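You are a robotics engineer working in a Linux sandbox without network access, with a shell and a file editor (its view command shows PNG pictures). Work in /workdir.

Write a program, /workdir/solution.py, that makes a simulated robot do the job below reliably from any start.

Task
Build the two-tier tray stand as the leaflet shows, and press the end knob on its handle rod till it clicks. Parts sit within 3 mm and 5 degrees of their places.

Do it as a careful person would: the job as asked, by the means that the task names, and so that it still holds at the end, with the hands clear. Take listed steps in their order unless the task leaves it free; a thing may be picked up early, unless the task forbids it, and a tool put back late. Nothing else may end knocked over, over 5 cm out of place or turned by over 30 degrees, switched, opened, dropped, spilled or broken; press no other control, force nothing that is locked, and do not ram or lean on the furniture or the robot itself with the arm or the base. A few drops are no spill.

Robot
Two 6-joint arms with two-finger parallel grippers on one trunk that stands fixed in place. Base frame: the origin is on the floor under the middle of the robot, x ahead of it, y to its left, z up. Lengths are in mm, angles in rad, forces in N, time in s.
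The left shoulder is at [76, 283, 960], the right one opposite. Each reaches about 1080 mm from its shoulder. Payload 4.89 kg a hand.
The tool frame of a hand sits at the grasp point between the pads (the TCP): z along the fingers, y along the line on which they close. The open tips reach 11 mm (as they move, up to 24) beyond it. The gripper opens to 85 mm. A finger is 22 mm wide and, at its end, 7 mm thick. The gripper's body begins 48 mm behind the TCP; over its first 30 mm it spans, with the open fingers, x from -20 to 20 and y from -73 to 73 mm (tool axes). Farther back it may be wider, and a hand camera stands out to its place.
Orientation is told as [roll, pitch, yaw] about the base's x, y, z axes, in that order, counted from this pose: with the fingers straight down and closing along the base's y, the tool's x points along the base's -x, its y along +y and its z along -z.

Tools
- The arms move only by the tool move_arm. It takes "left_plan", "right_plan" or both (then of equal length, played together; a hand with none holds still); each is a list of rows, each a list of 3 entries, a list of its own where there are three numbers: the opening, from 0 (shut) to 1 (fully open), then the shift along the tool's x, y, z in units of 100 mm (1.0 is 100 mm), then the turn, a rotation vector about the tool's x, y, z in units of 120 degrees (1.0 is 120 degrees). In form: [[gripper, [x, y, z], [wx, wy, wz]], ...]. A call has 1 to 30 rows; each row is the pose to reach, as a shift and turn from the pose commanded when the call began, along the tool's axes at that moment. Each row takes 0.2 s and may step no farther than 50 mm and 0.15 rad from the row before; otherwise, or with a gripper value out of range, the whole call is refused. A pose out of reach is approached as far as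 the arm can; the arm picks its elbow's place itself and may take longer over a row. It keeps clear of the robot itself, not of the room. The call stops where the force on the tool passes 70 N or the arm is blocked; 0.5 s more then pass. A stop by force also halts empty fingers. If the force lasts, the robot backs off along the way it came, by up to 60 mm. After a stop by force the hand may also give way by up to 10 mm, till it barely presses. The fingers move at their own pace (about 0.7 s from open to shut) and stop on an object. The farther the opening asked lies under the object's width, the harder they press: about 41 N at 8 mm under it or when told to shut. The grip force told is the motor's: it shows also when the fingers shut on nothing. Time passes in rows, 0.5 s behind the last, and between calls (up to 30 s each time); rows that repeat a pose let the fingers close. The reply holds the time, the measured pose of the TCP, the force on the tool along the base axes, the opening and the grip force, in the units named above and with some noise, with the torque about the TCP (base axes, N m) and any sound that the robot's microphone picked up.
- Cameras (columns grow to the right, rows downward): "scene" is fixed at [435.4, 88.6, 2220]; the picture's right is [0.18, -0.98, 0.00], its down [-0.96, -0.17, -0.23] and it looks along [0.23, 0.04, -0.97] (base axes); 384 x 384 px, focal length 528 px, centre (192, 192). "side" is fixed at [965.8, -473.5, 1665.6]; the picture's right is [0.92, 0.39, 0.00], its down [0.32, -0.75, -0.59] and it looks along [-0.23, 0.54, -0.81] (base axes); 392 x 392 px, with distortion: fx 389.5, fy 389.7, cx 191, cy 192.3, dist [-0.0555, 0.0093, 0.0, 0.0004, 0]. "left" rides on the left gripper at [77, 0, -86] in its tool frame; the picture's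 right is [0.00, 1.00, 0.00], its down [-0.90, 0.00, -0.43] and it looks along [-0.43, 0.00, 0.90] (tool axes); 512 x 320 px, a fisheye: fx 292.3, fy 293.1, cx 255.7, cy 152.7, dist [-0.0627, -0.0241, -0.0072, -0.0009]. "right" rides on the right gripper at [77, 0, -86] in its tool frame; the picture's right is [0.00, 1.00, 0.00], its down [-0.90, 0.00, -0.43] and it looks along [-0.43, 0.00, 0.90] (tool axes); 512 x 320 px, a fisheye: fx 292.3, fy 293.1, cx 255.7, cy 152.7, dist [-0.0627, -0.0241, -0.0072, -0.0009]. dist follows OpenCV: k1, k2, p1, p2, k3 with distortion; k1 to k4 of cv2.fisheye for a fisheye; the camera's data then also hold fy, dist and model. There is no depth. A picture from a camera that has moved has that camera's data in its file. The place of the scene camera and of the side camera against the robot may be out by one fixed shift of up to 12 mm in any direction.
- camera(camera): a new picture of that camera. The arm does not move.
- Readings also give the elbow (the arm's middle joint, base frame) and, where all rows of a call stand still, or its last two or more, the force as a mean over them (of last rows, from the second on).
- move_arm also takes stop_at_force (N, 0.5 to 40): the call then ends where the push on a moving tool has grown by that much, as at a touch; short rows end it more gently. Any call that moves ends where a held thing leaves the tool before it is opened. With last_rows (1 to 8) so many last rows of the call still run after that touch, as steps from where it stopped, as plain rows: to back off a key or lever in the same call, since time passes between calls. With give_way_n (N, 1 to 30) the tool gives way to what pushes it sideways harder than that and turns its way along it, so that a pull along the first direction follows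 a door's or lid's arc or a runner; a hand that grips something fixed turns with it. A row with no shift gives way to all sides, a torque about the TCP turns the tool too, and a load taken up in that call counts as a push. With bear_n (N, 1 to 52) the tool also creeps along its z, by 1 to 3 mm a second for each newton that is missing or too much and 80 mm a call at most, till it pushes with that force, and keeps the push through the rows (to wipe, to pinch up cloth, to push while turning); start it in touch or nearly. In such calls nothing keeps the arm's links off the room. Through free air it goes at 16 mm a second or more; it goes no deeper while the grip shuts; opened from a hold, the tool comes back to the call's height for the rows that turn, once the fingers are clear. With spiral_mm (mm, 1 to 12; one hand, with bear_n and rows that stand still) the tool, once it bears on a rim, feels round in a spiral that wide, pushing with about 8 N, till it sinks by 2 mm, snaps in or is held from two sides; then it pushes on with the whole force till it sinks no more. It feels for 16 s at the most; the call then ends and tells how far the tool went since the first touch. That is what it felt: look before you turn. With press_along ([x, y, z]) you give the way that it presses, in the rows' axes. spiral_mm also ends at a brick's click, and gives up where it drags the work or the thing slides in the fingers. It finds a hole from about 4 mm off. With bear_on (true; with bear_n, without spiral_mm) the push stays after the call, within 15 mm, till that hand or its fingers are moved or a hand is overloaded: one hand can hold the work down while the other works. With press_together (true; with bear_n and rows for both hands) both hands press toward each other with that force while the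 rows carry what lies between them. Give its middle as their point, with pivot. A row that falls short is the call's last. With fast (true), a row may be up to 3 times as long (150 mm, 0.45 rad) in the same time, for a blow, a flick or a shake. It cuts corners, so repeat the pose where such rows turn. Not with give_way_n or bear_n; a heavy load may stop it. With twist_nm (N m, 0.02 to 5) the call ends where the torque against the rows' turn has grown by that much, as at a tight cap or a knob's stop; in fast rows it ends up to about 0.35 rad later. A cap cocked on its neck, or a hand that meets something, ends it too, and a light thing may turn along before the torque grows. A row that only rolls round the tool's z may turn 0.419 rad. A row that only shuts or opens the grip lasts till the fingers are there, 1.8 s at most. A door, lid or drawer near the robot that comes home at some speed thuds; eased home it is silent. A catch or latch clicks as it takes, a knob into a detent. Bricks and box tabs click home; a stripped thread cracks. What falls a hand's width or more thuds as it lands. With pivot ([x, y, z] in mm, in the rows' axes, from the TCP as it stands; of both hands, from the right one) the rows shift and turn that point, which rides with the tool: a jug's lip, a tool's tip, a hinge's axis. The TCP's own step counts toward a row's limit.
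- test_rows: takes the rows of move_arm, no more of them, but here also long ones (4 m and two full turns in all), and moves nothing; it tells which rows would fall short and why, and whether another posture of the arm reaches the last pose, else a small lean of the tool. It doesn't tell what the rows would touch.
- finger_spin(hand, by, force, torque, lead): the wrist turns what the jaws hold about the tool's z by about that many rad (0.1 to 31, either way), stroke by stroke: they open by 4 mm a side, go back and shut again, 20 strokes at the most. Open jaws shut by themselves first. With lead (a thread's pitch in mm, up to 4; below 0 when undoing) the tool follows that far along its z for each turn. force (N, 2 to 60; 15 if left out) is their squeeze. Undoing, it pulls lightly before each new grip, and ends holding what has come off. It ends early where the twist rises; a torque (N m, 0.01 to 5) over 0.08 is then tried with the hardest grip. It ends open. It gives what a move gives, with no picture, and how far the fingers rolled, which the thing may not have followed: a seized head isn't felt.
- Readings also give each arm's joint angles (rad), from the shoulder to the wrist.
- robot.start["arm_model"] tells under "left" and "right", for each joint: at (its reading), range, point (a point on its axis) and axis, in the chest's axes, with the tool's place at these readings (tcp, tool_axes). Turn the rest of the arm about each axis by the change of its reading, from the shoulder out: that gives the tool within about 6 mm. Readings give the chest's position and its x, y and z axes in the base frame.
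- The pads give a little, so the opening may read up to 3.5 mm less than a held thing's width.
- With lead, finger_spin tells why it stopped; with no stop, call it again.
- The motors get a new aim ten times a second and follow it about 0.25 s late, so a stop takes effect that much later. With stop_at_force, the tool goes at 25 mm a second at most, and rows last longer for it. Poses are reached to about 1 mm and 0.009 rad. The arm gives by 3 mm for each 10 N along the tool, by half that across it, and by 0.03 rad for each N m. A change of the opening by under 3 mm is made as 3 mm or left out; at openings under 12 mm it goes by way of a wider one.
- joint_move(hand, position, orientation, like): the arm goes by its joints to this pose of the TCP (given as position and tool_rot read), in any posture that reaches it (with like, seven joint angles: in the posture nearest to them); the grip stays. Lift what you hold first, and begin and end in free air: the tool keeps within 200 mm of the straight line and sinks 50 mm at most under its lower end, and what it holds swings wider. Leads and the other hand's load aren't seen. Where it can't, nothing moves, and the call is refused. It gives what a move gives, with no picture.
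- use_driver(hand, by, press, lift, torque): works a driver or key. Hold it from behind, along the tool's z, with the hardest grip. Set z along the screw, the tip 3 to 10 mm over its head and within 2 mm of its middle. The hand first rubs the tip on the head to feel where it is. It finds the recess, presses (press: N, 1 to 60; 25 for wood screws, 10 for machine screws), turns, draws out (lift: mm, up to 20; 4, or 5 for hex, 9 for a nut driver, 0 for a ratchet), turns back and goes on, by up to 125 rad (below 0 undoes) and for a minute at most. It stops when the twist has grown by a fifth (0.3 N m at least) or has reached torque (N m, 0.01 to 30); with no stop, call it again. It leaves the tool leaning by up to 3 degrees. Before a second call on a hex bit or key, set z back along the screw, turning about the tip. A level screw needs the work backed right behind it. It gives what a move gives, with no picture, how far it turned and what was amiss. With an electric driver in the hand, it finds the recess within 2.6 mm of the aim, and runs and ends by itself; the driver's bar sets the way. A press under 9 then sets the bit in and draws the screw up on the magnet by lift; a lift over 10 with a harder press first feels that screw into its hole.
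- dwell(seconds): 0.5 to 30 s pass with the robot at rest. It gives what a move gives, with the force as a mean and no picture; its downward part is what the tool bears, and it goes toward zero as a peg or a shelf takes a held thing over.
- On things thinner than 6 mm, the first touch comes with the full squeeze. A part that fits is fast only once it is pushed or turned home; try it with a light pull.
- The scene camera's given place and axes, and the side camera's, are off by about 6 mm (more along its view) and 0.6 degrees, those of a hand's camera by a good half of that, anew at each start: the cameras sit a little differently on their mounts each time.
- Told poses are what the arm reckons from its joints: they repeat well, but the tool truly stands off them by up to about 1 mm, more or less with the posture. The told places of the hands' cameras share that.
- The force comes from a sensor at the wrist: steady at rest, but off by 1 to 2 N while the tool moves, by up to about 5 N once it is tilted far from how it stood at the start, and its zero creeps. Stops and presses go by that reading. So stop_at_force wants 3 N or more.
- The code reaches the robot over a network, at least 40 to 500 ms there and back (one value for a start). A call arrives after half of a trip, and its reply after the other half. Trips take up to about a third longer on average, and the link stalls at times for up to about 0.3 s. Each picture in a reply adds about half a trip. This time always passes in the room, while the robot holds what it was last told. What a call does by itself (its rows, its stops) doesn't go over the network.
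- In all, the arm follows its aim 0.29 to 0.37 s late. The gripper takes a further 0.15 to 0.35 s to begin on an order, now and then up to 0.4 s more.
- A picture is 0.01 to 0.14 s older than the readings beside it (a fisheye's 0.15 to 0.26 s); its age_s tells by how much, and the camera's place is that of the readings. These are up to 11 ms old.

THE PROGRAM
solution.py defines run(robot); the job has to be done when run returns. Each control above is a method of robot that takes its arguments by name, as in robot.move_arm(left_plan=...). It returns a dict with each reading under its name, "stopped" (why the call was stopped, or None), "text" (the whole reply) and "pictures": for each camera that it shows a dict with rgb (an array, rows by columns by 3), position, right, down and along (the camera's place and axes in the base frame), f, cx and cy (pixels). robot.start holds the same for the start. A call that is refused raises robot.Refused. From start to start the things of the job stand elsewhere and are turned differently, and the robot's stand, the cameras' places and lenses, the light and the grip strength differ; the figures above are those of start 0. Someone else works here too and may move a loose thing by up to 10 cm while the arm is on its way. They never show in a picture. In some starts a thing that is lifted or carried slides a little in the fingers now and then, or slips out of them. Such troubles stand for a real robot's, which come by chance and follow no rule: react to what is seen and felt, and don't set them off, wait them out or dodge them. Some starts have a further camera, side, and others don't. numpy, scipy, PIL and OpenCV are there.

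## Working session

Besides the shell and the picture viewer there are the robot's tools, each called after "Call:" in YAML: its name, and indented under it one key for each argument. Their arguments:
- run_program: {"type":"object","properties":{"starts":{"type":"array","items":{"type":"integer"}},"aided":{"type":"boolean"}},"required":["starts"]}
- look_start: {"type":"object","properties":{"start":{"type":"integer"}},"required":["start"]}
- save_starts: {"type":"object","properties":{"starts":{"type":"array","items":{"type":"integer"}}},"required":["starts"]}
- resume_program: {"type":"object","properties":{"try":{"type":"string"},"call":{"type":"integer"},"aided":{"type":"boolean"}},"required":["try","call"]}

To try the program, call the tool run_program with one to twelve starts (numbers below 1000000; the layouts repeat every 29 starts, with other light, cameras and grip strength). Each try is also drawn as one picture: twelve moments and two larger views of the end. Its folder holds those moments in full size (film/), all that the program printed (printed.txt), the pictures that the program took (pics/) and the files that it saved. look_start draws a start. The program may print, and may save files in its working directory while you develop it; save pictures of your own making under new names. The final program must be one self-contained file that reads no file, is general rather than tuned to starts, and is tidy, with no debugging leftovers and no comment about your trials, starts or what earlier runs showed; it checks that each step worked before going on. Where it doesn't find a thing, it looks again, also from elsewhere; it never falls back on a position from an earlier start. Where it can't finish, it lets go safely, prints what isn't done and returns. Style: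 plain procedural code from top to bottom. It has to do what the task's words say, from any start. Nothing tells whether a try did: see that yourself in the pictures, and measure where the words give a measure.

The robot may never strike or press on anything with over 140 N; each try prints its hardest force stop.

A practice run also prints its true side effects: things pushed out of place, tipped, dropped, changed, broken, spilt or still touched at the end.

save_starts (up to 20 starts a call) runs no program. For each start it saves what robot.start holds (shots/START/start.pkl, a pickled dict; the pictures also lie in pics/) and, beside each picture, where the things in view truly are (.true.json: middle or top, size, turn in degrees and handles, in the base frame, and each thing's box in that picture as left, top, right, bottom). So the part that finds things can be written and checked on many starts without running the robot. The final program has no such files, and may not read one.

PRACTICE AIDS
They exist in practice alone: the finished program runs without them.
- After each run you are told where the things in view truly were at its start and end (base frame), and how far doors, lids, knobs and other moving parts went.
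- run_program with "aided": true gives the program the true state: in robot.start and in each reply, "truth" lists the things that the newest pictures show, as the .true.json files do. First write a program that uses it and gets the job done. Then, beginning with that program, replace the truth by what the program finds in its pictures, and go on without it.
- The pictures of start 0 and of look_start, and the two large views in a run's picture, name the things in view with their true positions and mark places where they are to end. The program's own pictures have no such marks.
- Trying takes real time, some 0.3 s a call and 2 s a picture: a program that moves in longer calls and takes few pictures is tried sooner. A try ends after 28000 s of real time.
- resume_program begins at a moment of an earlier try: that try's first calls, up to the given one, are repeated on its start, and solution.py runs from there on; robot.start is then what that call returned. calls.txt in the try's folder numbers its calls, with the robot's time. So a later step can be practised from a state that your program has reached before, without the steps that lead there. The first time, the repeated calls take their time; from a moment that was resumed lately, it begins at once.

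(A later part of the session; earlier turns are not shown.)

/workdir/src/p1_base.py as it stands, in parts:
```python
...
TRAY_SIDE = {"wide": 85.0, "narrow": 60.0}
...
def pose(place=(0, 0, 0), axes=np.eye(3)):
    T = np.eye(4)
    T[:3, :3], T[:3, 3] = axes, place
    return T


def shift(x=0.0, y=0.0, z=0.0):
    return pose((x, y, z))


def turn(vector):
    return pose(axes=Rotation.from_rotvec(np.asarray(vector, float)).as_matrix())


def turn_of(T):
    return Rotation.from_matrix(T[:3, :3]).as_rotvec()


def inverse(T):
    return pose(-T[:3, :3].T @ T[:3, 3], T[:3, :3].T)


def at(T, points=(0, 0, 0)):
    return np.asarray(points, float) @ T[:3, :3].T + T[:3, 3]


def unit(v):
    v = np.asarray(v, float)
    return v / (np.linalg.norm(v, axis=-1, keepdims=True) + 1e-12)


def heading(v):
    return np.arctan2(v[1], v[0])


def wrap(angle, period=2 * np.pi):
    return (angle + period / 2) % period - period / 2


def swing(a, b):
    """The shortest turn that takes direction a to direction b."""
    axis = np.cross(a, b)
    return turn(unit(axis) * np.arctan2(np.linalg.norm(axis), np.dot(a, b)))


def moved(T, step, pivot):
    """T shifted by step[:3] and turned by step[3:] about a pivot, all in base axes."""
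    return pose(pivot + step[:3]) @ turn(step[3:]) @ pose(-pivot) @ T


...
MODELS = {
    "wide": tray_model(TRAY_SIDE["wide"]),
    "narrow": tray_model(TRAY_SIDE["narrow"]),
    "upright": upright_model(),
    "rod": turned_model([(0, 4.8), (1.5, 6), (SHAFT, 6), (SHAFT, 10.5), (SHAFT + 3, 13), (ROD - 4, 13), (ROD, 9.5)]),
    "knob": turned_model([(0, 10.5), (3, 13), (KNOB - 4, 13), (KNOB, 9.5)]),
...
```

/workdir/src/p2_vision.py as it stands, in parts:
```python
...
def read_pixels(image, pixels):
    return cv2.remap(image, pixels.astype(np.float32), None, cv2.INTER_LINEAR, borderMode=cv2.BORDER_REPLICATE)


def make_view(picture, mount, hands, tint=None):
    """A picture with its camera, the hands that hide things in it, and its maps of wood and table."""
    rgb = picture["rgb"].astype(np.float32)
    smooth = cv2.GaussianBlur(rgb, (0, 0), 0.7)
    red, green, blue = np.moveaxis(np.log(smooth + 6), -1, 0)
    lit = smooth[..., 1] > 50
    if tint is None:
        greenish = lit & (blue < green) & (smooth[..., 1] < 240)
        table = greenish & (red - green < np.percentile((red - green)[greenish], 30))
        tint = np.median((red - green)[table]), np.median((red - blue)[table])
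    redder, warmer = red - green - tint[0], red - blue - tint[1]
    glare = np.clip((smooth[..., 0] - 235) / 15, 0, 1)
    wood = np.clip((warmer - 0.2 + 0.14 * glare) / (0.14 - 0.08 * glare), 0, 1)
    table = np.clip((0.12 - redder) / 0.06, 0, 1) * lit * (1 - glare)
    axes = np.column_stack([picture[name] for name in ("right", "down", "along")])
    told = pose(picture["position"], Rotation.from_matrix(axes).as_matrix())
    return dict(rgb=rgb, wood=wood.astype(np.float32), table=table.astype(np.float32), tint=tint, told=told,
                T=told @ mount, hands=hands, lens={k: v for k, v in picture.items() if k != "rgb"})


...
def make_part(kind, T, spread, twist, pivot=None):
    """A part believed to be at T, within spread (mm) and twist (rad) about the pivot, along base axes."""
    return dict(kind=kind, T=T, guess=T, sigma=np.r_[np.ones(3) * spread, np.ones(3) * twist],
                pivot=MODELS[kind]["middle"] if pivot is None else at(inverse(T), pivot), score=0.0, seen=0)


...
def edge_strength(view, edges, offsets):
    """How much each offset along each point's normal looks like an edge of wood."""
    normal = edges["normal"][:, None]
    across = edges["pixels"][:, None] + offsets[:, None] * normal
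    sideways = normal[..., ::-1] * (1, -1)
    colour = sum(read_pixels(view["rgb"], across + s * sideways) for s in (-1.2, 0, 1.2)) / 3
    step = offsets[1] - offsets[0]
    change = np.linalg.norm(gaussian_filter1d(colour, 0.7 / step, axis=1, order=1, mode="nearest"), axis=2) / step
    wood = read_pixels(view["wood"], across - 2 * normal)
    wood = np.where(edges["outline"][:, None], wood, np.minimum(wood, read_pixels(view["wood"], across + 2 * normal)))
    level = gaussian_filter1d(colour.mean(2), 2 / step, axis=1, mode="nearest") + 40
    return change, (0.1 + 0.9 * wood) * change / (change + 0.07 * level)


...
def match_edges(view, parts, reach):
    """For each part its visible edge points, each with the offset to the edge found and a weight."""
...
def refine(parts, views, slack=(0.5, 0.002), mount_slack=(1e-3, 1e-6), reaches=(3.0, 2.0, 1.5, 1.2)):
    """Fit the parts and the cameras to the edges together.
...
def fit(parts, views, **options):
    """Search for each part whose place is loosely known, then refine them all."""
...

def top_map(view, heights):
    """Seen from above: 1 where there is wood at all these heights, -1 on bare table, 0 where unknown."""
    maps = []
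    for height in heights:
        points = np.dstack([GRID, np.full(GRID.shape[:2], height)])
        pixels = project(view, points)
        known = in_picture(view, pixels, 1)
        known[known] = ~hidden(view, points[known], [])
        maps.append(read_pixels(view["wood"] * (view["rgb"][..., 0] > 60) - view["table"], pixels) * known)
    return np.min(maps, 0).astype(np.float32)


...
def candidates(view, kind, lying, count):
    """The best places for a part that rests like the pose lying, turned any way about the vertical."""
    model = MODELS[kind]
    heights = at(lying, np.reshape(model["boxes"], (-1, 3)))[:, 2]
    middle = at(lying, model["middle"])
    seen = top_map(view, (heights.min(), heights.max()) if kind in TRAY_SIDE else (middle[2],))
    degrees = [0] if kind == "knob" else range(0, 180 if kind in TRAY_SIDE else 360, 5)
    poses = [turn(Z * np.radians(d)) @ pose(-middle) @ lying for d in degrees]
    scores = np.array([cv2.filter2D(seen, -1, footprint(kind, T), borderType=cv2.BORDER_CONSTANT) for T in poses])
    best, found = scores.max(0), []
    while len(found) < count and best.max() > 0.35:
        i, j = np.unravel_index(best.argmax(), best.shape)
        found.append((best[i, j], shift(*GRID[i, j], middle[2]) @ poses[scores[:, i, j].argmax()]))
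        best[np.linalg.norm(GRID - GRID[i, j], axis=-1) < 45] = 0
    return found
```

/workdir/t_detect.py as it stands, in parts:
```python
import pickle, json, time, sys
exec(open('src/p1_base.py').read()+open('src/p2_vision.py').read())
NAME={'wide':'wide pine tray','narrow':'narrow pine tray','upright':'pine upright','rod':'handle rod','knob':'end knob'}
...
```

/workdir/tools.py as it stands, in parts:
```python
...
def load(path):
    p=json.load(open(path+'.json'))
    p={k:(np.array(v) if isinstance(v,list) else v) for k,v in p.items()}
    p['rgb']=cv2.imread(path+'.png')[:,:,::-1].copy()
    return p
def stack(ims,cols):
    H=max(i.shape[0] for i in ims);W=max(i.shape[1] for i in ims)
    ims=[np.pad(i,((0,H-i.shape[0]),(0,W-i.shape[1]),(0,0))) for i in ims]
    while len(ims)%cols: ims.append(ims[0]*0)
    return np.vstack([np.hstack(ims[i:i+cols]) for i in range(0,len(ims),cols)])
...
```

View /workdir/v/a.png

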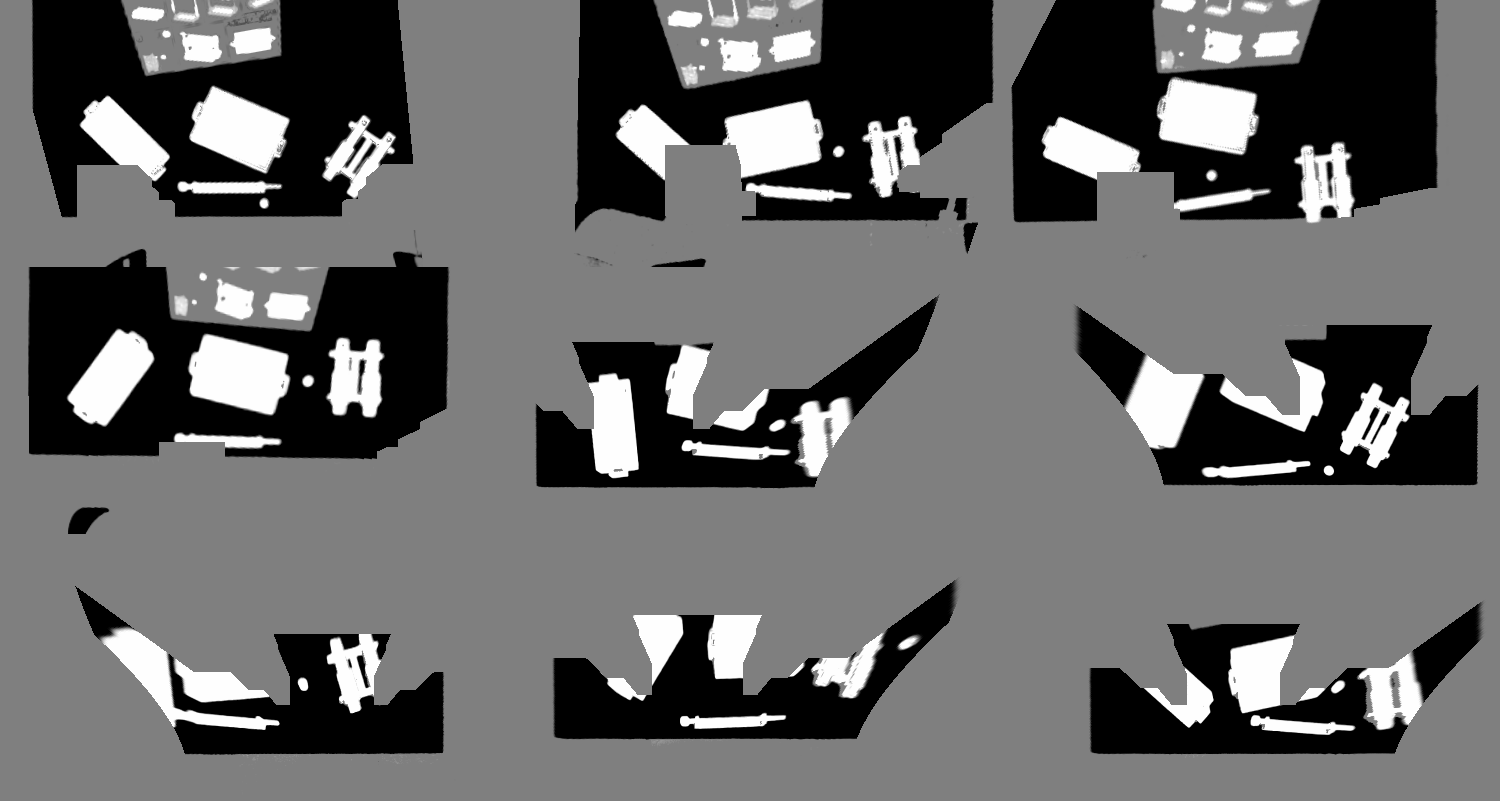

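```bash
cd /workdir/src; python3 - <<'EOF'
s=open('p2_vision.py').read()
s=s.replace('''    axes = np.column_stack([picture''','''    around = cv2.blur(table * green, (121, 121)) + 0.01 * np.median(green[table > 0.5])
    pale = wood * np.clip((green - around / (cv2.blur(table, (121, 121)) + 0.01) + 0.1) / 0.2, 0, 1)
    axes = np.column_stack([picture''')
s=s.replace('''    return dict(rgb=rgb, wood=wood.astype(np.float32), table=table.astype(np.float32), tint=tint, told=told,
                T=told @ mount, hands=hands, lens={k: v for k, v in picture.items() if k != "rgb"})''','''    return dict(rgb=rgb, wood=wood, pale=pale, table=table, tint=tint, T=told @ mount, hands=hands,
                lens={k: v for k, v in picture.items() if k != "rgb"})''')
s=s.replace('''        tint = np.median((red - green)[table]), np.median((red - blue)[table])''','''        tint = np.float32([np.median((red - green)[table]), np.median((red - blue)[table])])''')
s=s.replace('''def top_map(view, heights):
    """Seen from above: 1 where there is wood at all these heights, -1 on bare table, 0 where unknown."""''','''def top_map(view, image, heights):
    """The image laid on the grid at these heights, the least of them; 0 where it is out of sight."""''')
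s=s.replace('''read_pixels(view["wood"] * (view["rgb"][..., 0] > 60) - view["table"], pixels) * known)''','''read_pixels(image, pixels) * known)''')
s=s.replace('''    seen = top_map(view, (heights.min(), heights.max()) if kind in TRAY_SIDE else (middle[2],))
''','''    if kind in TRAY_SIDE:
        seen = top_map(view, view["wood"] - view["table"], (heights.min(), heights.max()))
    else:
        seen = top_map(view, view["pale"] - np.maximum(view["table"], view["wood"] - view["pale"]), (middle[2],))
''')
open('p2_vision.py','w').write(s)
EOF
cd ..; python3 t_detect.py 0 12
cat > src/p3_motion.py <<'EOF'


# ---------------------------------------------------------------- the robot

SIDE = {"left": 1, "right": -1}
DOWN = pose(axes=np.diag([-1.0, 1.0, -1.0]))
STATE = {}


class Trouble(Exception):
    """A step did not go as planned."""


def tool(hand):
    reading = STATE["reading"]
    return pose(reading[hand + "_position"], Rotation.from_euler("xyz", reading[hand + "_tool_rot"]).as_matrix()) @ DOWN


def opening(hand):
    return STATE["reading"][hand + "_opening"]


def force(hand):
    return np.array(STATE["reading"][hand + "_wrist_force"], float)


def tool_pose(place, pointing, closing):
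    pointing, closing = unit(pointing), unit(closing)
    return pose(place, np.column_stack([np.cross(closing, pointing), closing, pointing]))


def shoulder(hand):
    return np.array([60.0, 420.0 * SIDE[hand], 960.0])


def arm_posture(hand, T):
    """The joints from elbow to wrist for a tool pose, and whether the arm takes that pose with ease."""
    wrist = at(T, (0, 0, -242))
    out = wrist - shoulder(hand)
    across = turn(Z * (heading(out) + SIDE[hand] * np.arcsin(134 / max(np.hypot(*out[:2]), 135))))[:3, 1]
    link = unit(np.cross(T[:3, 2], across))
    corner = wrist - 100 * link
    forearm_end = corner + SIDE[hand] * 134 * across
    span = np.linalg.norm(forearm_end - shoulder(hand))
    way = unit(forearm_end - shoulder(hand))
    part = min((span ** 2 + 425 ** 2 - 392 ** 2) / (2 * span), 425)
    elbow = shoulder(hand) + part * way + np.sqrt(425 ** 2 - part ** 2) * np.cross(way, across)
    roll = np.arctan2(link @ T[:3, 1], -link @ T[:3, 0])
    easy = 300 < span < 795 and abs(roll) < 2.85 and abs(T[:3, 2] @ across) < 0.93
    return [elbow, forearm_end, corner, wrist], easy


def reaches(hand, *poses):
    return all(arm_posture(hand, T)[1] for T in poses)


def lean_and_twist(hand, T):
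    lean = swing(-Z, T[:3, 2])
    ahead = heading(at(T, (0, 0, -242)) - shoulder(hand))
    return np.r_[turn_of(lean), ahead + wrap(turn_of(inverse(lean) @ T @ DOWN)[2] - ahead)]


def path(hand, start, end, pace):
    """Poses on a straight line; the tool turns the way round that the wrist allows."""
    a, b = lean_and_twist(hand, start), lean_and_twist(hand, end)
    angle = np.linalg.norm(b[:3] - a[:3]) + abs(b[3] - a[3])
    count = int(max(1, np.ceil(np.linalg.norm(at(end) - at(start)) / pace), np.ceil(angle / min(0.125, pace / 200))))
    poses = []
    for s in np.arange(1, count + 1) / count:
        angles = a + s * (b - a)
        poses.append(pose(at(start) + s * (at(end) - at(start))) @ turn(angles[:3]) @ turn(Z * angles[3]) @ DOWN)
    return poses


def play(plans, **options):
    """One call of move_arm through lists of poses, by hand. Returns why it stopped, or None."""
    rows = {}
    for hand, poses in plans.items():
        steps = [inverse(STATE["aim"][hand]) @ T for T in poses]
        rows[hand + "_plan"] = [[STATE["grip"][hand] / 85, (at(T) / 100).tolist(), (turn_of(T) / np.radians(120)).tolist()]
                                for T in steps]
    reading = STATE["reading"] = STATE["robot"].move_arm(**rows, **options)
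    for hand, poses in plans.items():
        miss = inverse(poses[-1]) @ tool(hand)
        astray = np.linalg.norm(at(miss)) > 12 or np.linalg.norm(turn_of(miss)) > 0.06
        STATE["aim"][hand] = tool(hand) if reading["stopped"] or astray else poses[-1]
        if astray and not reading["stopped"]:
            return "fell short"
    return reading["stopped"]


def try_move(hand, *targets, pace=40.0, rest=0, **options):
    """Move through the targets, pace mm a row. Returns why it stopped, or None."""
    poses = [STATE["aim"][hand]]
    for target in targets:
        poses += path(hand, poses[-1], target, pace)
    poses = poses[1:] + poses[-1:] * rest
    while poses:
        count = 1
        while count < min(30, len(poses)) and np.linalg.norm(turn_of(inverse(STATE["aim"][hand]) @ poses[count])) < 1.7:
            count += 1
        stopped = play({hand: poses[:count]}, **options)
        if stopped:
            return stopped
        poses = poses[count:]
    return None


def move(hand, *targets, **options):
    stopped = try_move(hand, *targets, **options)
    if stopped:
        raise Trouble(f"the {hand} hand stopped on its way: {stopped}")


def set_grip(hand, width):
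    STATE["grip"][hand] = width
    play({hand: [STATE["aim"][hand]]})
    play({hand: [STATE["aim"][hand]]})


def settle(hand, target, point):
    """Bring the tool to the target as nearly as the arm's small steps allow, most nearly at the given point."""
    held = at(inverse(target), point)
    move(hand, target, pace=8, rest=1)
    for _ in range(6):
        twist = turn_of(target @ inverse(tool(hand)))
        twist *= 0.7 * (np.abs(twist) > 0.0056)
        miss = point - at(tool(hand), held)
        miss *= 0.7 * (np.abs(miss) > 0.58)
        if not twist.any() and not miss.any():
            break
        move(hand, moved(STATE["aim"][hand], np.r_[miss, twist], point), rest=1)


def at_height(T, z):
    return shift(z=z - T[2, 3]) @ T


def travel(hand, target, clear, **options):
    """Go to the target with the TCP no lower than clear while it goes across."""
    start = STATE["aim"][hand]
    move(hand, at_height(start, max(clear, start[2, 3])), at_height(target, max(clear, target[2, 3])), target, **options)


def park(hand):
    """Up, then out of the other hand's way."""
    start = STATE["aim"][hand]
    home = shift(580, 440 * SIDE[hand], STATE["table"] + 330) @ DOWN
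    if np.linalg.norm(at(start) - at(home)) > 5:
        back = pose(60 * unit((shoulder(hand) - at(start)) * (1, 1, 0)) * (start[2, 3] > STATE["table"] + 120))
        move(hand, back @ at_height(start, max(start[2, 3], STATE["table"] + 280)), home)


def look(camera):
    picture = STATE["robot"].camera(camera=camera)["pictures"][camera]
    return view_of(camera, picture)


def view_of(camera, picture):
    hands = [(tool(hand), opening(hand)) for hand in SIDE]
    view = make_view(picture, STATE["mount"].get(camera, np.eye(4)), hands, STATE["tint"].get(camera))
    STATE["tint"][camera] = view["tint"]
    return view


def eye_pose(hand, target, distance, bearing, tilt, roll=0.0):
    """The tool pose whose camera sees the target, above the fingers, along a bearing and a tilt from the vertical."""
    axes = turn(Z * bearing) @ turn(-Y * tilt) @ pose(axes=np.column_stack([Y, X, -Z])) @ turn(-Z * roll)
    return pose(target) @ axes @ shift(z=-distance) @ turn(-X * 0.15) @ inverse(STATE["camera"][hand])


def look_from(hand, T, *via):
    move(hand, *via, T, rest=1)
    return look(hand)
EOF
cat > src/p4_job.py <<'EOF'


# ---------------------------------------------------------------- where things are

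def resting_poses(kind):
    """The ways in which a part may lie, at the table's height."""
    flat = turn(Z * np.pi / 2) @ turn(X * np.pi / 2)
    poses = {"upright": [shift(z=21) @ flat], "rod": [shift(z=24) @ turn(Y * np.pi / 2)]}.get(kind, [np.eye(4)])
    return [shift(z=STATE["table"]) @ T for T in poses]


def middle(part):
    return at(part["T"], MODELS[part["kind"]]["middle"])


def detect(view, kind, near=None, count=3):
    """The parts of this kind that lie in the view, best first."""
    found = []
    for lying in resting_poses(kind):
        for match, T in candidates(view, kind, lying, count):
            part = make_part(kind, T, (6, 6, 4), (0.004, 0.004, 0.04))
            if near is None or np.linalg.norm(middle(part) - near) < 170:
                fit([part], [view])
                part["match"] = match
                if part["score"] > 0.6 or (kind == "knob" and match > 0.7):
                    found.append(part)
    return sorted(found, key=lambda p: -p["score"] - p["match"])


def calibrate(hand, tray):
    """Find how the hand's camera really sits, from pictures of the wide tray taken from several sides."""
    ahead = heading(middle(tray) - shoulder(hand))
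    views = []
    for bearing, tilt, roll in ((0.0, 0.3, 1.2), (0.6, 0.8, 0.0), (-0.6, 0.8, 0.0), (0.0, 0.3, -1.2)):
        poses = [eye_pose(hand, middle(tray), 290, ahead + bearing, tilt + more, roll) for more in np.arange(0, 0.8, 0.1)]
        view = look_from(hand, next((T for T in poses if reaches(hand, T)), poses[-1]))
        alone = make_part("wide", tray["T"], 4, 0.015)
        fit([alone], [view])
        print("calib", hand, round(alone["score"], 2), at(alone["T"]).round(1), turn_of(alone["T"]).round(4))
        views.append(view)
    tray = make_part("wide", shift(*at(tray["T"])) @ turn(Z * heading(tray["T"][:3, 0])), 4, (1e-4, 1e-4, 0.02))
    for _ in range(2):
        mount = refine([tray], views, slack=(0.5, 0.001), mount_slack=(3.0, 0.007), reaches=(6.0, 5.0, 3.0, 2.0, 1.5))
        STATE["mount"][hand] = STATE["mount"][hand] @ mount
        for view in views:
            view["T"] = view["T"] @ mount
        print("mount", at(mount).round(2), turn_of(mount).round(4), tray["score"], at(tray["T"]).round(2), turn_of(tray["T"]).round(4))
    return tray, views


def run(robot):
    STATE.update(robot=robot, reading=robot.start, table=740.0, tint={}, grip={hand: 85.0 for hand in SIDE},
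                 mount={hand: np.eye(4) for hand in SIDE})
    STATE["aim"] = {hand: tool(hand) for hand in SIDE}
    STATE["camera"] = {hand: inverse(tool(hand)) @ view_of(hand, robot.start["pictures"][hand])["T"] for hand in SIDE}
    for hand in SIDE:
        park(hand)
    tray = detect(look("scene"), "wide")[0]
    keep = {}
    for hand in SIDE:
        for y in (480, 220) if hand == "left" else (-300, -40):
            view = look_from(hand, eye_pose(hand, (800, y, 740), 440, 0.0, 0.15))
            for kind in MODELS:
                print(hand, y, kind, [(middle(p).round(), round(p["score"], 2), round(p["match"], 2)) for p in detect(view, kind)])
        tray = (detect(view, "wide") + [tray])[0]
        tray, keep[hand] = calibrate(hand, tray)
        park(hand)
    import pickle
    pickle.dump((keep, tray, STATE["mount"], STATE["camera"]), open("keep.pkl", "wb"))
EOF
cat src/p1_base.py src/p2_vision.py src/p3_motion.py src/p4_job.py > solution.py
```

```text
0 w 0.84/7/0.92 0.59/342/0.66 | n 0.74/9/0.93 0.55/54/0.93 | u 0.76/9/0.76 0.65/11/0.75 0.56/49/0.47 | r 0.75/6/0.91 0.60/47/0.75 | k 0.74/252/0.40 0.73/8/0.39 3.5s
1 w 0.66/5/0.82 0.48/347/0.48 | n 0.51/319/0.67 0.50/32/0.94 | u 0.77/6/0.87 0.60/62/0.53 0.51/45/0.87 | r 0.70/14/0.92 0.58/31/0.75 | k 0.81/7/0.34 0.58/181/0.35 3.5s
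2 w 0.79/25/0.84 0.56/369/0.43 | n 0.64/28/0.84 0.53/65/0.90 | u 0.79/24/0.86 0.69/23/0.77 0.58/67/0.51 | r 0.60/19/0.93 0.52/28/0.71 | k 0.78/22/0.31 0.58/172/0.37 3.6s
3 w 0.76/8/0.89 0.64/445/0.45 | n 0.79/7/0.79 0.58/41/0.79 | u 0.79/10/0.79 0.77/12/0.63 0.59/71/0.48 | r 0.66/337/0.58 0.63/383/0.59 | k 0.72/718/0.48 0.72/13/0.53 3.9s
4 w 0.65/6/0.68 0.57/358/0.41 | n 0.64/7/0.81 0.50/55/0.83 | u 0.71/16/0.84 0.71/19/0.82 0.51/62/0.74 | r 0.59/16/0.81 0.54/329/0.69 | k 0.70/9/0.32 0.53/366/0.47 3.8s
5 w 0.72/13/0.94 0.59/276/0.61 | n 0.67/31/0.94 0.53/302/0.74 | u 0.63/11/0.87 0.51/50/0.87 0.47/44/0.45 | r 0.77/12/0.92 0.64/48/0.74 | k 0.82/17/0.50 0.76/439/0.47 3.3s
6 w 0.77/6/0.81 0.65/369/0.41 | n 0.75/4/0.72 0.54/51/0.85 | u 0.74/8/0.81 0.74/6/0.81 0.56/52/0.53 | r 0.52/2/0.81 0.49/246/0.63 | k 0.77/3/0.26 0.56/140/0.31 3.8s
7 w 0.77/4/0.96 0.51/46/0.96 | n 0.52/391/0.65 0.52/398/0.63 | u 0.74/3/0.84 0.55/48/0.46 0.52/42/0.85 | r 0.79/6/0.92 0.66/39/0.76 | k 0.80/1/0.32 0.77/379/0.47 3.4s
8 w 0.61/15/0.75 0.55/419/0.45 | n 0.59/31/0.92 0.53/30/0.80 | u 0.70/11/0.89 0.69/11/0.86 0.54/63/0.54 | r 0.74/16/0.89 0.59/478/0.45 | k 0.75/7/0.32 0.67/568/0.48 3.5s
9 w 0.62/383/0.60 0.60/5/0.96 | n 0.57/12/0.95 0.48/35/0.94 | u 0.70/8/0.86 0.69/10/0.89 0.56/71/0.52 | r 0.58/279/0.68 0.55/276/0.67 | k 0.77/6/0.32 0.59/428/0.40 3.6s
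10 w 0.68/30/0.93 0.64/303/0.60 | n 0.72/30/0.96 0.54/15/0.97 | u 0.79/34/0.89 0.78/36/0.91 0.60/43/0.54 | r 0.66/28/0.93 0.57/64/0.74 | k 0.81/35/0.31 0.74/358/0.41 3.2s
11 w 0.71/25/0.93 0.62/412/0.53 | n 0.69/28/0.89 0.52/23/0.87 | u 0.70/25/0.85 0.51/59/0.50 0.47/51/0.85 | r 0.61/27/0.92 0.55/400/0.53 | k 0.72/765/0.37 0.54/462/0.49 3.7s
```

Call:
run_program:
  starts: [0,4,10]
  aided: true

```text
start 0: the program crashed; ended at 45 s after 19 calls; force stops 0; side effects: none; picture: runs/006_start0/film.png
truly, at the start (base frame, mm): wide pine tray middle [851.0, 130.0, 758.0], turned 66.0 degrees; narrow pine tray middle [819.0, 474.0, 758.0], turned 46.0 degrees; pine upright middle [795.0, -192.0, 761.0], turned 146.0 degrees; pine upright middle [745.0, -267.0, 761.0], turned 146.0 degrees; handle rod middle [681.0, 159.0, 764.0], turned -180.0 degrees; end knob middle [631.0, 56.0, 751.0], turned 78.0 degrees; batten rest middle [776.0, -233.0, 748.0], turned -124.0 degrees; rod rest middle [680.0, 165.0, 752.0], turned -90.0 degrees
truly, at the end (base frame, mm): wide pine tray middle [851.0, 130.0, 758.0], turned 66.0 degrees; narrow pine tray middle [819.0, 474.0, 758.0], turned 46.0 degrees; pine upright middle [795.0, -192.0, 761.0], turned 146.0 degrees; pine upright middle [745.0, -267.0, 761.0], turned 146.0 degrees; handle rod middle [681.0, 159.0, 764.0], turned -180.0 degrees; end knob middle [631.0, 56.0, 751.0], turned 78.0 degrees; batten rest middle [776.0, -233.0, 748.0], turned -124.0 degrees; rod rest middle [680.0, 165.0, 752.0], turned -90.0 degrees

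left 480 upright []
left 480 rod [(array([681., 155., 761.]), np.float64(0.91), np.float32(0.67))]
left 480 knob [(array([680., 292., 750.]), np.float64(0.65), np.float32(0.62))]
left 220 wide [(array([860., 128., 743.]), np.float64(0.7), np.float32(0.79)), (array([860., 130., 743.]), np.float64(0.7), np.float32(0.49))]
left 220 narrow [(array([819., 472., 758.]), np.float64(0.83), np.float32(0.86)), (array([818., 471., 758.]), np.float64(0.83), np.float32(0.6)), (array([820., 473., 758.]), np.float64(0.84), np.float32(0.59))]
left 220 upright []
left 220 rod [(array([681., 157., 761.]), np.float64(0.91), np.float32(0.76)), (array([681., 113., 761.]), np.float64(0.76), np.float32(0.61))]
left 220 knob [(array([679., 301., 752.]), np.float64(0.52), np.float32(0.76))]
calib left 0.98 [852.3 128.6 739.5] [-2.5000e-03 -1.2000e-03  2.7283e+00]
calib left 0.59 [860.3 134.5 727.3] [1.3000e-03 2.4600e-02 2.7225e+00]
calib left 0.81 [855.5 128.  734.6] [-2.8800e-02  1.3000e-03  2.7299e+00]
calib left 0.98 [851.5 129.2 739. ] [ 1.9000e-03 -2.5000e-03  2.7306e+00]
mount [ 0.38  2.51 -2.64] [ 0.0078  0.0049 -0.0211] 0.67773858100039 [856.16 131.57 734.08] [-0.      0.      2.7518]
mount [ 0.06  4.25 -4.42] [-0.007  -0.0004 -0.0029] 0.7894672450207504 [853.55 132.46 745.72] [0.    0.    2.754]
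right -300 wide [(array([849., 129., 755.]), np.float64(0.93), np.float32(0.77)), (array([848., 127., 754.]), np.float64(0.93), np.float32(0.5)), (array([850., 130., 755.]), np.float64(0.93), np.float32(0.46))]
right -300 narrow []
right -300 upright [(array([ 795., -192.,  755.]), np.float64(0.87), np.float32(0.76)), (array([ 745., -268.,  757.]), np.float64(0.88), np.float32(0.74))]
right -300 rod [(array([678., 136., 762.]), np.float64(0.81), np.float32(0.65))]
right -300 knob [(array([630.,  52., 750.]), np.float64(0.5), np.float32(0.8))]
Traceback (most recent call last):
  File "solution.py", line 704, in run
    view = look_from(hand, eye_pose(hand, (800, y, 740), 440, 0.0, 0.15))
  File "solution.py", line 641, in look_from
    move(hand, *via, T, rest=1)
    ~~~~^^^^^^^^^^^^^^^^^^^^^^^
  File "solution.py", line 580, in move
    raise Trouble(f"the {hand} hand stopped on its way: {stopped}")
<run_path>.Trouble: the right hand stopped on its way: fell short

start 4: the program crashed; ended at 49 s after 19 calls; force stops 0; side effects: none; picture: runs/006_start4/film.png
truly, at the start (base frame, mm): wide pine tray middle [895.0, 229.0, 758.0], turned -101.0 degrees; narrow pine tray middle [789.0, 570.0, 758.0], turned -113.0 degrees; pine upright middle [695.0, -70.0, 761.0], turned -176.0 degrees; pine upright middle [702.0, -160.0, 761.0], turned -176.0 degrees; handle rod middle [652.0, 203.0, 764.0], turned -171.0 degrees; end knob middle [723.0, 217.0, 751.0], turned -19.0 degrees; batten rest middle [705.0, -114.0, 748.0], turned -86.0 degrees; rod rest middle [651.0, 209.0, 752.0], turned -81.0 degrees
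truly, at the end (base frame, mm): wide pine tray middle [895.0, 229.0, 758.0], turned -101.0 degrees; narrow pine tray middle [789.0, 570.0, 758.0], turned -113.0 degrees; pine upright middle [695.0, -70.0, 761.0], turned -176.0 degrees; pine upright middle [702.0, -160.0, 761.0], turned -176.0 degrees; handle rod middle [652.0, 203.0, 764.0], turned -171.0 degrees; end knob middle [723.0, 217.0, 751.0], turned -19.0 degrees; batten rest middle [705.0, -114.0, 748.0], turned -86.0 degrees; rod rest middle [651.0, 209.0, 752.0], turned -81.0 degrees
64(0.97), np.float32(0.57))]
left 480 upright [(array([694., -73., 762.]), np.float64(0.67), np.float32(0.49))]
left 480 rod [(array([649., 204., 760.]), np.float64(0.9), np.float32(0.65)), (array([641., 255., 760.]), np.float64(0.81), np.float32(0.52))]
left 480 knob []
left 220 wide [(array([891., 230., 756.]), np.float64(0.82), np.float32(0.53))]
left 220 narrow [(array([784., 571., 759.]), np.float64(0.85), np.float32(0.76)), (array([785., 572., 759.]), np.float64(0.85), np.float32(0.54)), (array([784., 569., 760.]), np.float64(0.84), np.float32(0.53))]
left 220 upright [(array([ 700., -158.,  758.]), np.float64(0.86), np.float32(0.75)), (array([693., -68., 758.]), np.float64(0.65), np.float32(0.65)), (array([ 632., -163.,  759.]), np.float64(0.72), np.float32(0.53))]
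left 220 rod []
left 220 knob [(array([720., 219., 751.]), np.float64(0.65), np.float32(0.74))]
calib left 0.98 [891.1 228.  738.6] [ 0.0085 -0.0036  2.9428]
calib left 0.97 [892.3 230.1 737.5] [6.5000e-03 1.0000e-03 2.9463e+00]
calib left 0.86 [899.2 230.3 733.5] [-0.0401 -0.0109  2.9484]
calib left 0.98 [896.7 230.  739.8] [-0.0061 -0.0103  2.9452]
mount [-1.23  1.29 -1.04] [-0.0044 -0.0059 -0.01  ] 0.7750963919344467 [894.84 227.4  739.45] [-0.     0.     2.952]
mount [-0.24 -0.63  0.89] [0.     0.0011 0.0096] 0.9718224224756958 [894.13 227.91 739.37] [-0.     -0.      2.9423]
right -300 wide [(array([891., 233., 759.]), np.float64(0.9), np.float32(0.65)), (array([890., 230., 759.]), np.float64(0.9), np.float32(0.55))]
right -300 narrow []
right -300 upright [(array([692., -65., 760.]), np.float64(0.76), np.float32(0.69)), (array([ 700., -154.,  757.]), np.float64(0.75), np.float32(0.62))]
right -300 rod [(array([651., 187., 763.]), np.float64(0.68), np.float32(0.49))]
right -300 knob [(array([718., 226., 750.]), np.float64(0.46), np.float32(0.72))]
Traceback (most recent call last):
  File "solution.py", line 704, in run
    view = look_from(hand, eye_pose(hand, (800, y, 740), 440, 0.0, 0.15))
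  File "solution.py", line 641, in look_from
    move(hand, *via, T, rest=1)
    ~~~~^^^^^^^^^^^^^^^^^^^^^^^
  File "solution.py", line 580, in move
    raise Trouble(f"the {hand} hand stopped on its way: {stopped}")
<run_path>.Trouble: the right hand stopped on its way: fell short

start 10: the program crashed; ended at 54 s after 19 calls; force stops 0; side effects: none; picture: runs/006_start10/film.png
truly, at the start (base frame, mm): wide pine tray middle [905.0, 148.0, 758.0], turned -180.0 degrees; narrow pine tray middle [897.0, 466.0, 758.0], turned -37.0 degrees; pine upright middle [918.0, -133.0, 761.0], turned -170.0 degrees; pine upright middle [934.0, -222.0, 761.0], turned -170.0 degrees; handle rod middle [705.0, 152.0, 764.0], turned 173.0 degrees; end knob middle [932.0, -29.0, 751.0], turned 133.0 degrees; rod rest middle [705.0, 158.0, 752.0], turned -97.0 degrees
truly, at the end (base frame, mm): wide pine tray middle [905.0, 148.0, 758.0], turned -180.0 degrees; narrow pine tray middle [897.0, 466.0, 758.0], turned -37.0 degrees; pine upright middle [918.0, -133.0, 761.0], turned -170.0 degrees; pine upright middle [934.0, -222.0, 761.0], turned -170.0 degrees; handle rod middle [705.0, 152.0, 764.0], turned 173.0 degrees; end knob middle [932.0, -29.0, 751.0], turned 133.0 degrees; batten rest middle [932.0, -177.0, 748.0], turned -80.0 degrees; rod rest middle [705.0, 158.0, 752.0], turned -97.0 degrees
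oat32(0.75)), (array([912., 480., 758.]), np.float64(0.71), np.float32(0.49))]
left 220 narrow [(array([898., 461., 758.]), np.float64(0.97), np.float32(0.59)), (array([897., 462., 758.]), np.float64(0.97), np.float32(0.55))]
left 220 upright [(array([ 913., -142.,  761.]), np.float64(0.93), np.float32(0.73)), (array([ 929., -233.,  760.]), np.float64(0.91), np.float32(0.72))]
left 220 rod [(array([701., 148., 758.]), np.float64(0.88), np.float32(0.53)), (array([708., 195., 759.]), np.float64(0.68), np.float32(0.48)), (array([694.,  88., 761.]), np.float64(0.67), np.float32(0.48))]
left 220 knob [(array([929., -38., 750.]), np.float64(0.67), np.float32(0.84)), (array([720., 292., 751.]), np.float64(0.59), np.float32(0.77))]
calib left 0.99 [905.5 144.9 742.2] [-0.007  -0.0034  1.5636]
calib left 0.97 [903.3 144.1 739.6] [ 0.0062 -0.0017  1.5636]
calib left 0.96 [901.8 147.8 739.8] [-8.0000e-04 -4.7000e-03  1.5667e+00]
calib left 0.99 [902.4 148.7 740.9] [ 3.8000e-03 -1.0000e-04  1.5661e+00]
mount [1.06 0.8  2.29] [-0.0014  0.0061 -0.0097] 0.9862394550997521 [905.16 147.3  739.58] [-0.     -0.      1.5756]
mount [-0.13 -0.05  0.17] [-0.      0.0007 -0.0009] 0.9862396017210585 [905.24 147.3  739.41] [-0.      0.      1.5766]
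right -300 wide [(array([898., 149., 754.]), np.float64(0.91), np.float32(0.77)), (array([900., 149., 753.]), np.float64(0.91), np.float32(0.44))]
right -300 narrow [(array([898., 124., 753.]), np.float64(0.79), np.float32(0.51))]
right -300 upright [(array([ 927., -222.,  758.]), np.float64(0.8), np.float32(0.82)), (array([893., 228., 757.]), np.float64(0.69), np.float32(0.58))]
right -300 rod [(array([698., 158., 763.]), np.float64(0.72), np.float32(0.56)), (array([692., 108., 761.]), np.float64(0.66), np.float32(0.6))]
right -300 knob [(array([925., -31., 750.]), np.float64(0.6), np.float32(0.84))]
Traceback (most recent call last):
  File "solution.py", line 704, in run
    view = look_from(hand, eye_pose(hand, (800, y, 740), 440, 0.0, 0.15))
  File "solution.py", line 641, in look_from
    move(hand, *via, T, rest=1)
    ~~~~^^^^^^^^^^^^^^^^^^^^^^^
  File "solution.py", line 580, in move
    raise Trouble(f"the {hand} hand stopped on its way: {stopped}")
<run_path>.Trouble: the right hand stopped on its way: fell short
```

```bash
cd /workdir; cat > dbg.py <<'EOF'
import pickle, json, time, sys, glob
from tools import stack, load
exec(open('src/p1_base.py').read()+open('src/p2_vision.py').read())
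np.set_printoptions(suppress=True,precision=3,linewidth=160)
def overlay(view, parts, k=2, crop=None):
    im=cv2.resize(view['rgb'][:,:,::-1].astype(np.uint8),None,fx=k,fy=k,interpolation=cv2.INTER_CUBIC)
    for e in match_edges(view,parts,1.5):
        for p,n,o,s,t in zip(e['pixels'],e['normal'],e['offset'],e['strength'],e['trust']):
            c=(0,160,0) if abs(o)<0.5 and s>0.3 else (255,120,0) if abs(o)<1.1 and s>0.3 else (0,0,255) if s>0.3 else (255,0,255)
            q=np.round(((p+0.5)*k-0.5)*16).astype(int)
            cv2.circle(im,tuple(q),16 if t>0.1 else 6,c,-1,shift=4)
    return im
EOF
ls runs/006_start0/pics | grep png; cat runs/006_start0/calls.txt | cut -c1-100 | tail -22
python3 - <<'EOF'
exec(open('dbg.py').read())
fs=sorted(glob.glob('runs/006_start0/pics/*left.png'))[3:7]
ims=[]
for f in fs:
    p=load(f[:-4]); v=make_view(p,np.eye(4),[])
    tl=v['T']@inverse(pose((77,0,-86),np.array([[0,1,0],[-.903,0,-.43],[-.43,0,.903]]).T)); v['hands']=[(tl,85)]
    t=make_part('wide',shift(852,129,739.5)@turn(Z*2.729),2,0.01); fit([t],[v]); print(t['score'],at(t['T']),turn_of(t['T']))
    ims.append(overlay(v,[t]))
cv2.imwrite('v/a.png',cv2.resize(stack(ims,2),None,fx=0.75,fy=0.75,interpolation=cv2.INTER_AREA))
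EOF
```

```text
000_left.png
000_right.png
000_scene.png
000_side.png
003_scene.png
005_left.png
008_left.png
011_left.png
013_left.png
016_left.png
018_left.png
022_right.png
1 1.7 s move_arm
2 3.9 s move_arm
3 4.0 s camera
4 7.3 s move_arm
5 7.3 s camera
6 13.6 s move_arm
7 13.7 s camera
8 22.3 s move_arm
9 22.4 s camera
10 25.3 s move_arm
11 25.3 s camera
12 29.3 s move_arm
13 29.4 s camera
14 32.3 s move_arm
15 32.4 s camera
16 37.0 s move_arm
17 39.3 s move_arm
18 39.4 s camera
19 45.1 s move_arm
0.9834254950664534 [852.039 128.661 739.759] [-0.001 -0.001  2.728]
0.7554087402050328 [852.594 128.284 738.35 ] [-0.006 -0.001  2.731]
0.9284854370193037 [851.512 128.695 739.163] [0.005 0.001 2.728]
0.9799636695074152 [851.356 129.186 739.283] [ 0.003 -0.002  2.73 ]
```

View /workdir/v/a.png

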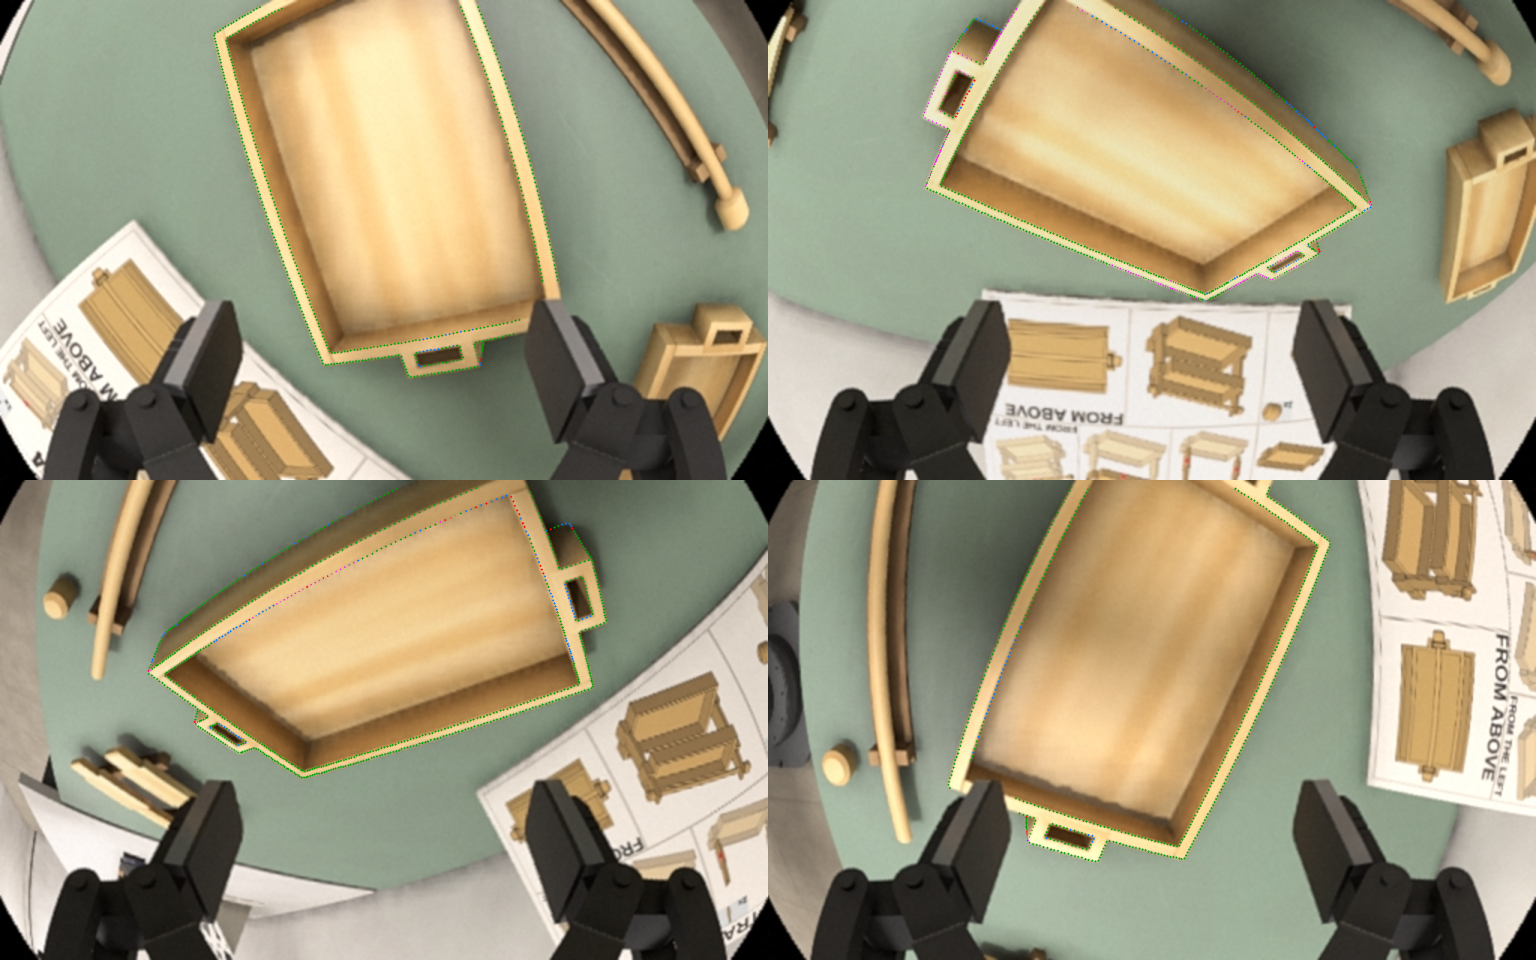

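```bash
cd /workdir; python3 - <<'EOF'
s=open('src/p2_vision.py').read()
s=s.replace('''    around = cv2.blur(''','''    warm = np.clip((warmer - 0.03 + 0.05 * glare) / 0.07, 0, 1) * (1 - table)
    around = cv2.blur(''')
s=s.replace('wood=wood, pale=pale,','wood=wood, warm=warm, pale=pale,')
s=s.replace('''    wood = read_pixels(view["wood"], across - 2 * normal)
    wood = np.where(edges["outline"][:, None], wood, np.minimum(wood, read_pixels(view["wood"], across + 2 * normal)))''','''    wood = read_pixels(view["warm"], across - 2 * normal)
    wood = np.where(edges["outline"][:, None], wood, np.minimum(wood, read_pixels(view["warm"], across + 2 * normal)))''')
open('src/p2_vision.py','w').write(s)
EOF
cat > t_bench.py <<'EOF'
exec(open('dbg.py').read())
rng=np.random.default_rng(1)
for run,T0 in (('0',shift(852,129,739.5)@turn(Z*2.729)),('4',shift(894,228,739.4)@turn(Z*2.944)),('10',shift(904,147,740)@turn(Z*1.566))):
  for f in sorted(glob.glob(f'runs/006_start{run}/pics/*left.png'))[1:7]:
    p=load(f[:-4]); v=make_view(p,np.eye(4),[])
    tl=v['T']@inverse(pose((77,0,-86),np.array([[0,1,0],[-.903,0,-.43],[-.43,0,.903]]).T)); v['hands']=[(tl,85)]
    res=[];t0=time.time()
    for k in range(10):
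        T=moved(T0,rng.normal(size=6)*np.repeat([4,0.015],3),at(T0))
        t=make_part('wide',T,4.5,0.02); fit([t],[v]); res.append(np.r_[t['score'],at(t['T'])])
    res=np.array(res); b=res[res[:,0].argmax()]
    print(run,f[-12:],b,(np.linalg.norm(res[:,1:]-b[1:],axis=1)).round(1),'%.2fs'%((time.time()-t0)/10))
EOF
python3 t_bench.py
```

```text
0 005_left.png [  0.886 852.26  127.372 738.65 ] [0.4 0.3 0.3 0.  0.7 0.9 0.6 0.4 0.4 0.7] 0.08s
0 008_left.png [  0.959 851.927 128.376 739.479] [ 0.1 16.4 16.   0.2  0.1  0.1 16.2  0.1  0.3  0. ] 0.07s
0 011_left.png [  0.984 852.156 128.56  739.716] [0.1 0.3 0.1 0.1 0.1 0.  0.3 0.3 0.2 0.3] 0.06s
0 013_left.png [  0.941 852.224 128.116 738.698] [0.2 0.2 0.3 0.3 0.2 0.1 0.1 0.1 0.  0.2] 0.08s
0 016_left.png [  0.931 851.279 128.714 739.061] [0.2 0.  0.3 0.2 0.2 0.2 0.2 0.1 0.  0.1] 0.08s
0 018_left.png [  0.981 851.34  129.408 739.111] [0.3 0.3 0.3 0.2 0.3 0.3 0.  0.4 0.3 0.3] 0.07s
4 005_left.png [  0.941 894.029 230.431 734.696] [1.5 2.4 1.6 2.3 2.3 1.7 1.2 1.9 0.  2.6] 0.09s
4 008_left.png [  0.973 891.078 230.971 738.121] [0.4 0.5 0.6 0.  0.5 0.6 0.7 0.7 0.4 0.5] 0.09s
4 011_left.png [  0.981 890.645 227.737 738.453] [0.3 0.5 0.4 0.4 0.4 0.2 0.4 0.4 0.  0.3] 0.08s
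4 013_left.png [  0.973 891.935 230.057 737.514] [0.3 0.2 0.  0.2 0.1 0.3 0.2 0.2 0.3 0.2] 0.09s
4 016_left.png [  0.979 895.312 230.748 737.957] [0.2 0.2 0.2 0.2 0.2 0.2 0.2 0.  0.1 0.2] 0.09s
4 018_left.png [  0.98  896.074 230.315 739.683] [0.7 0.7 0.6 0.4 0.4 0.3 0.6 0.6 0.  0.4] 0.07s
10 006_left.png [  0.93  900.31  140.59  740.754] [1.  0.  1.2 1.4 0.7 0.3 1.1 1.4 0.6 1.6] 0.09s
10 009_left.png [  0.886 902.089 143.31  741.412] [0.2 0.  0.5 0.7 0.5 0.3 0.4 0.5 0.5 0.8] 0.09s
10 012_left.png [  0.987 905.408 145.185 742.157] [0.  0.5 0.2 0.6 0.2 0.5 0.3 0.2 0.1 0.5] 0.08s
10 014_left.png [  0.976 903.348 144.118 739.577] [0.2 0.1 0.1 0.2 0.3 0.  0.1 0.2 0.1 0.3] 0.08s
10 017_left.png [  0.969 901.93  147.821 739.759] [0.1 0.  0.2 0.2 0.3 0.2 0.3 0.3 0.2 0.3] 0.08s
10 019_left.png [  0.987 902.391 148.699 740.88 ] [0.4 0.3 0.3 0.  0.2 0.1 0.3 0.3 0.1 0.2] 0.08s
```

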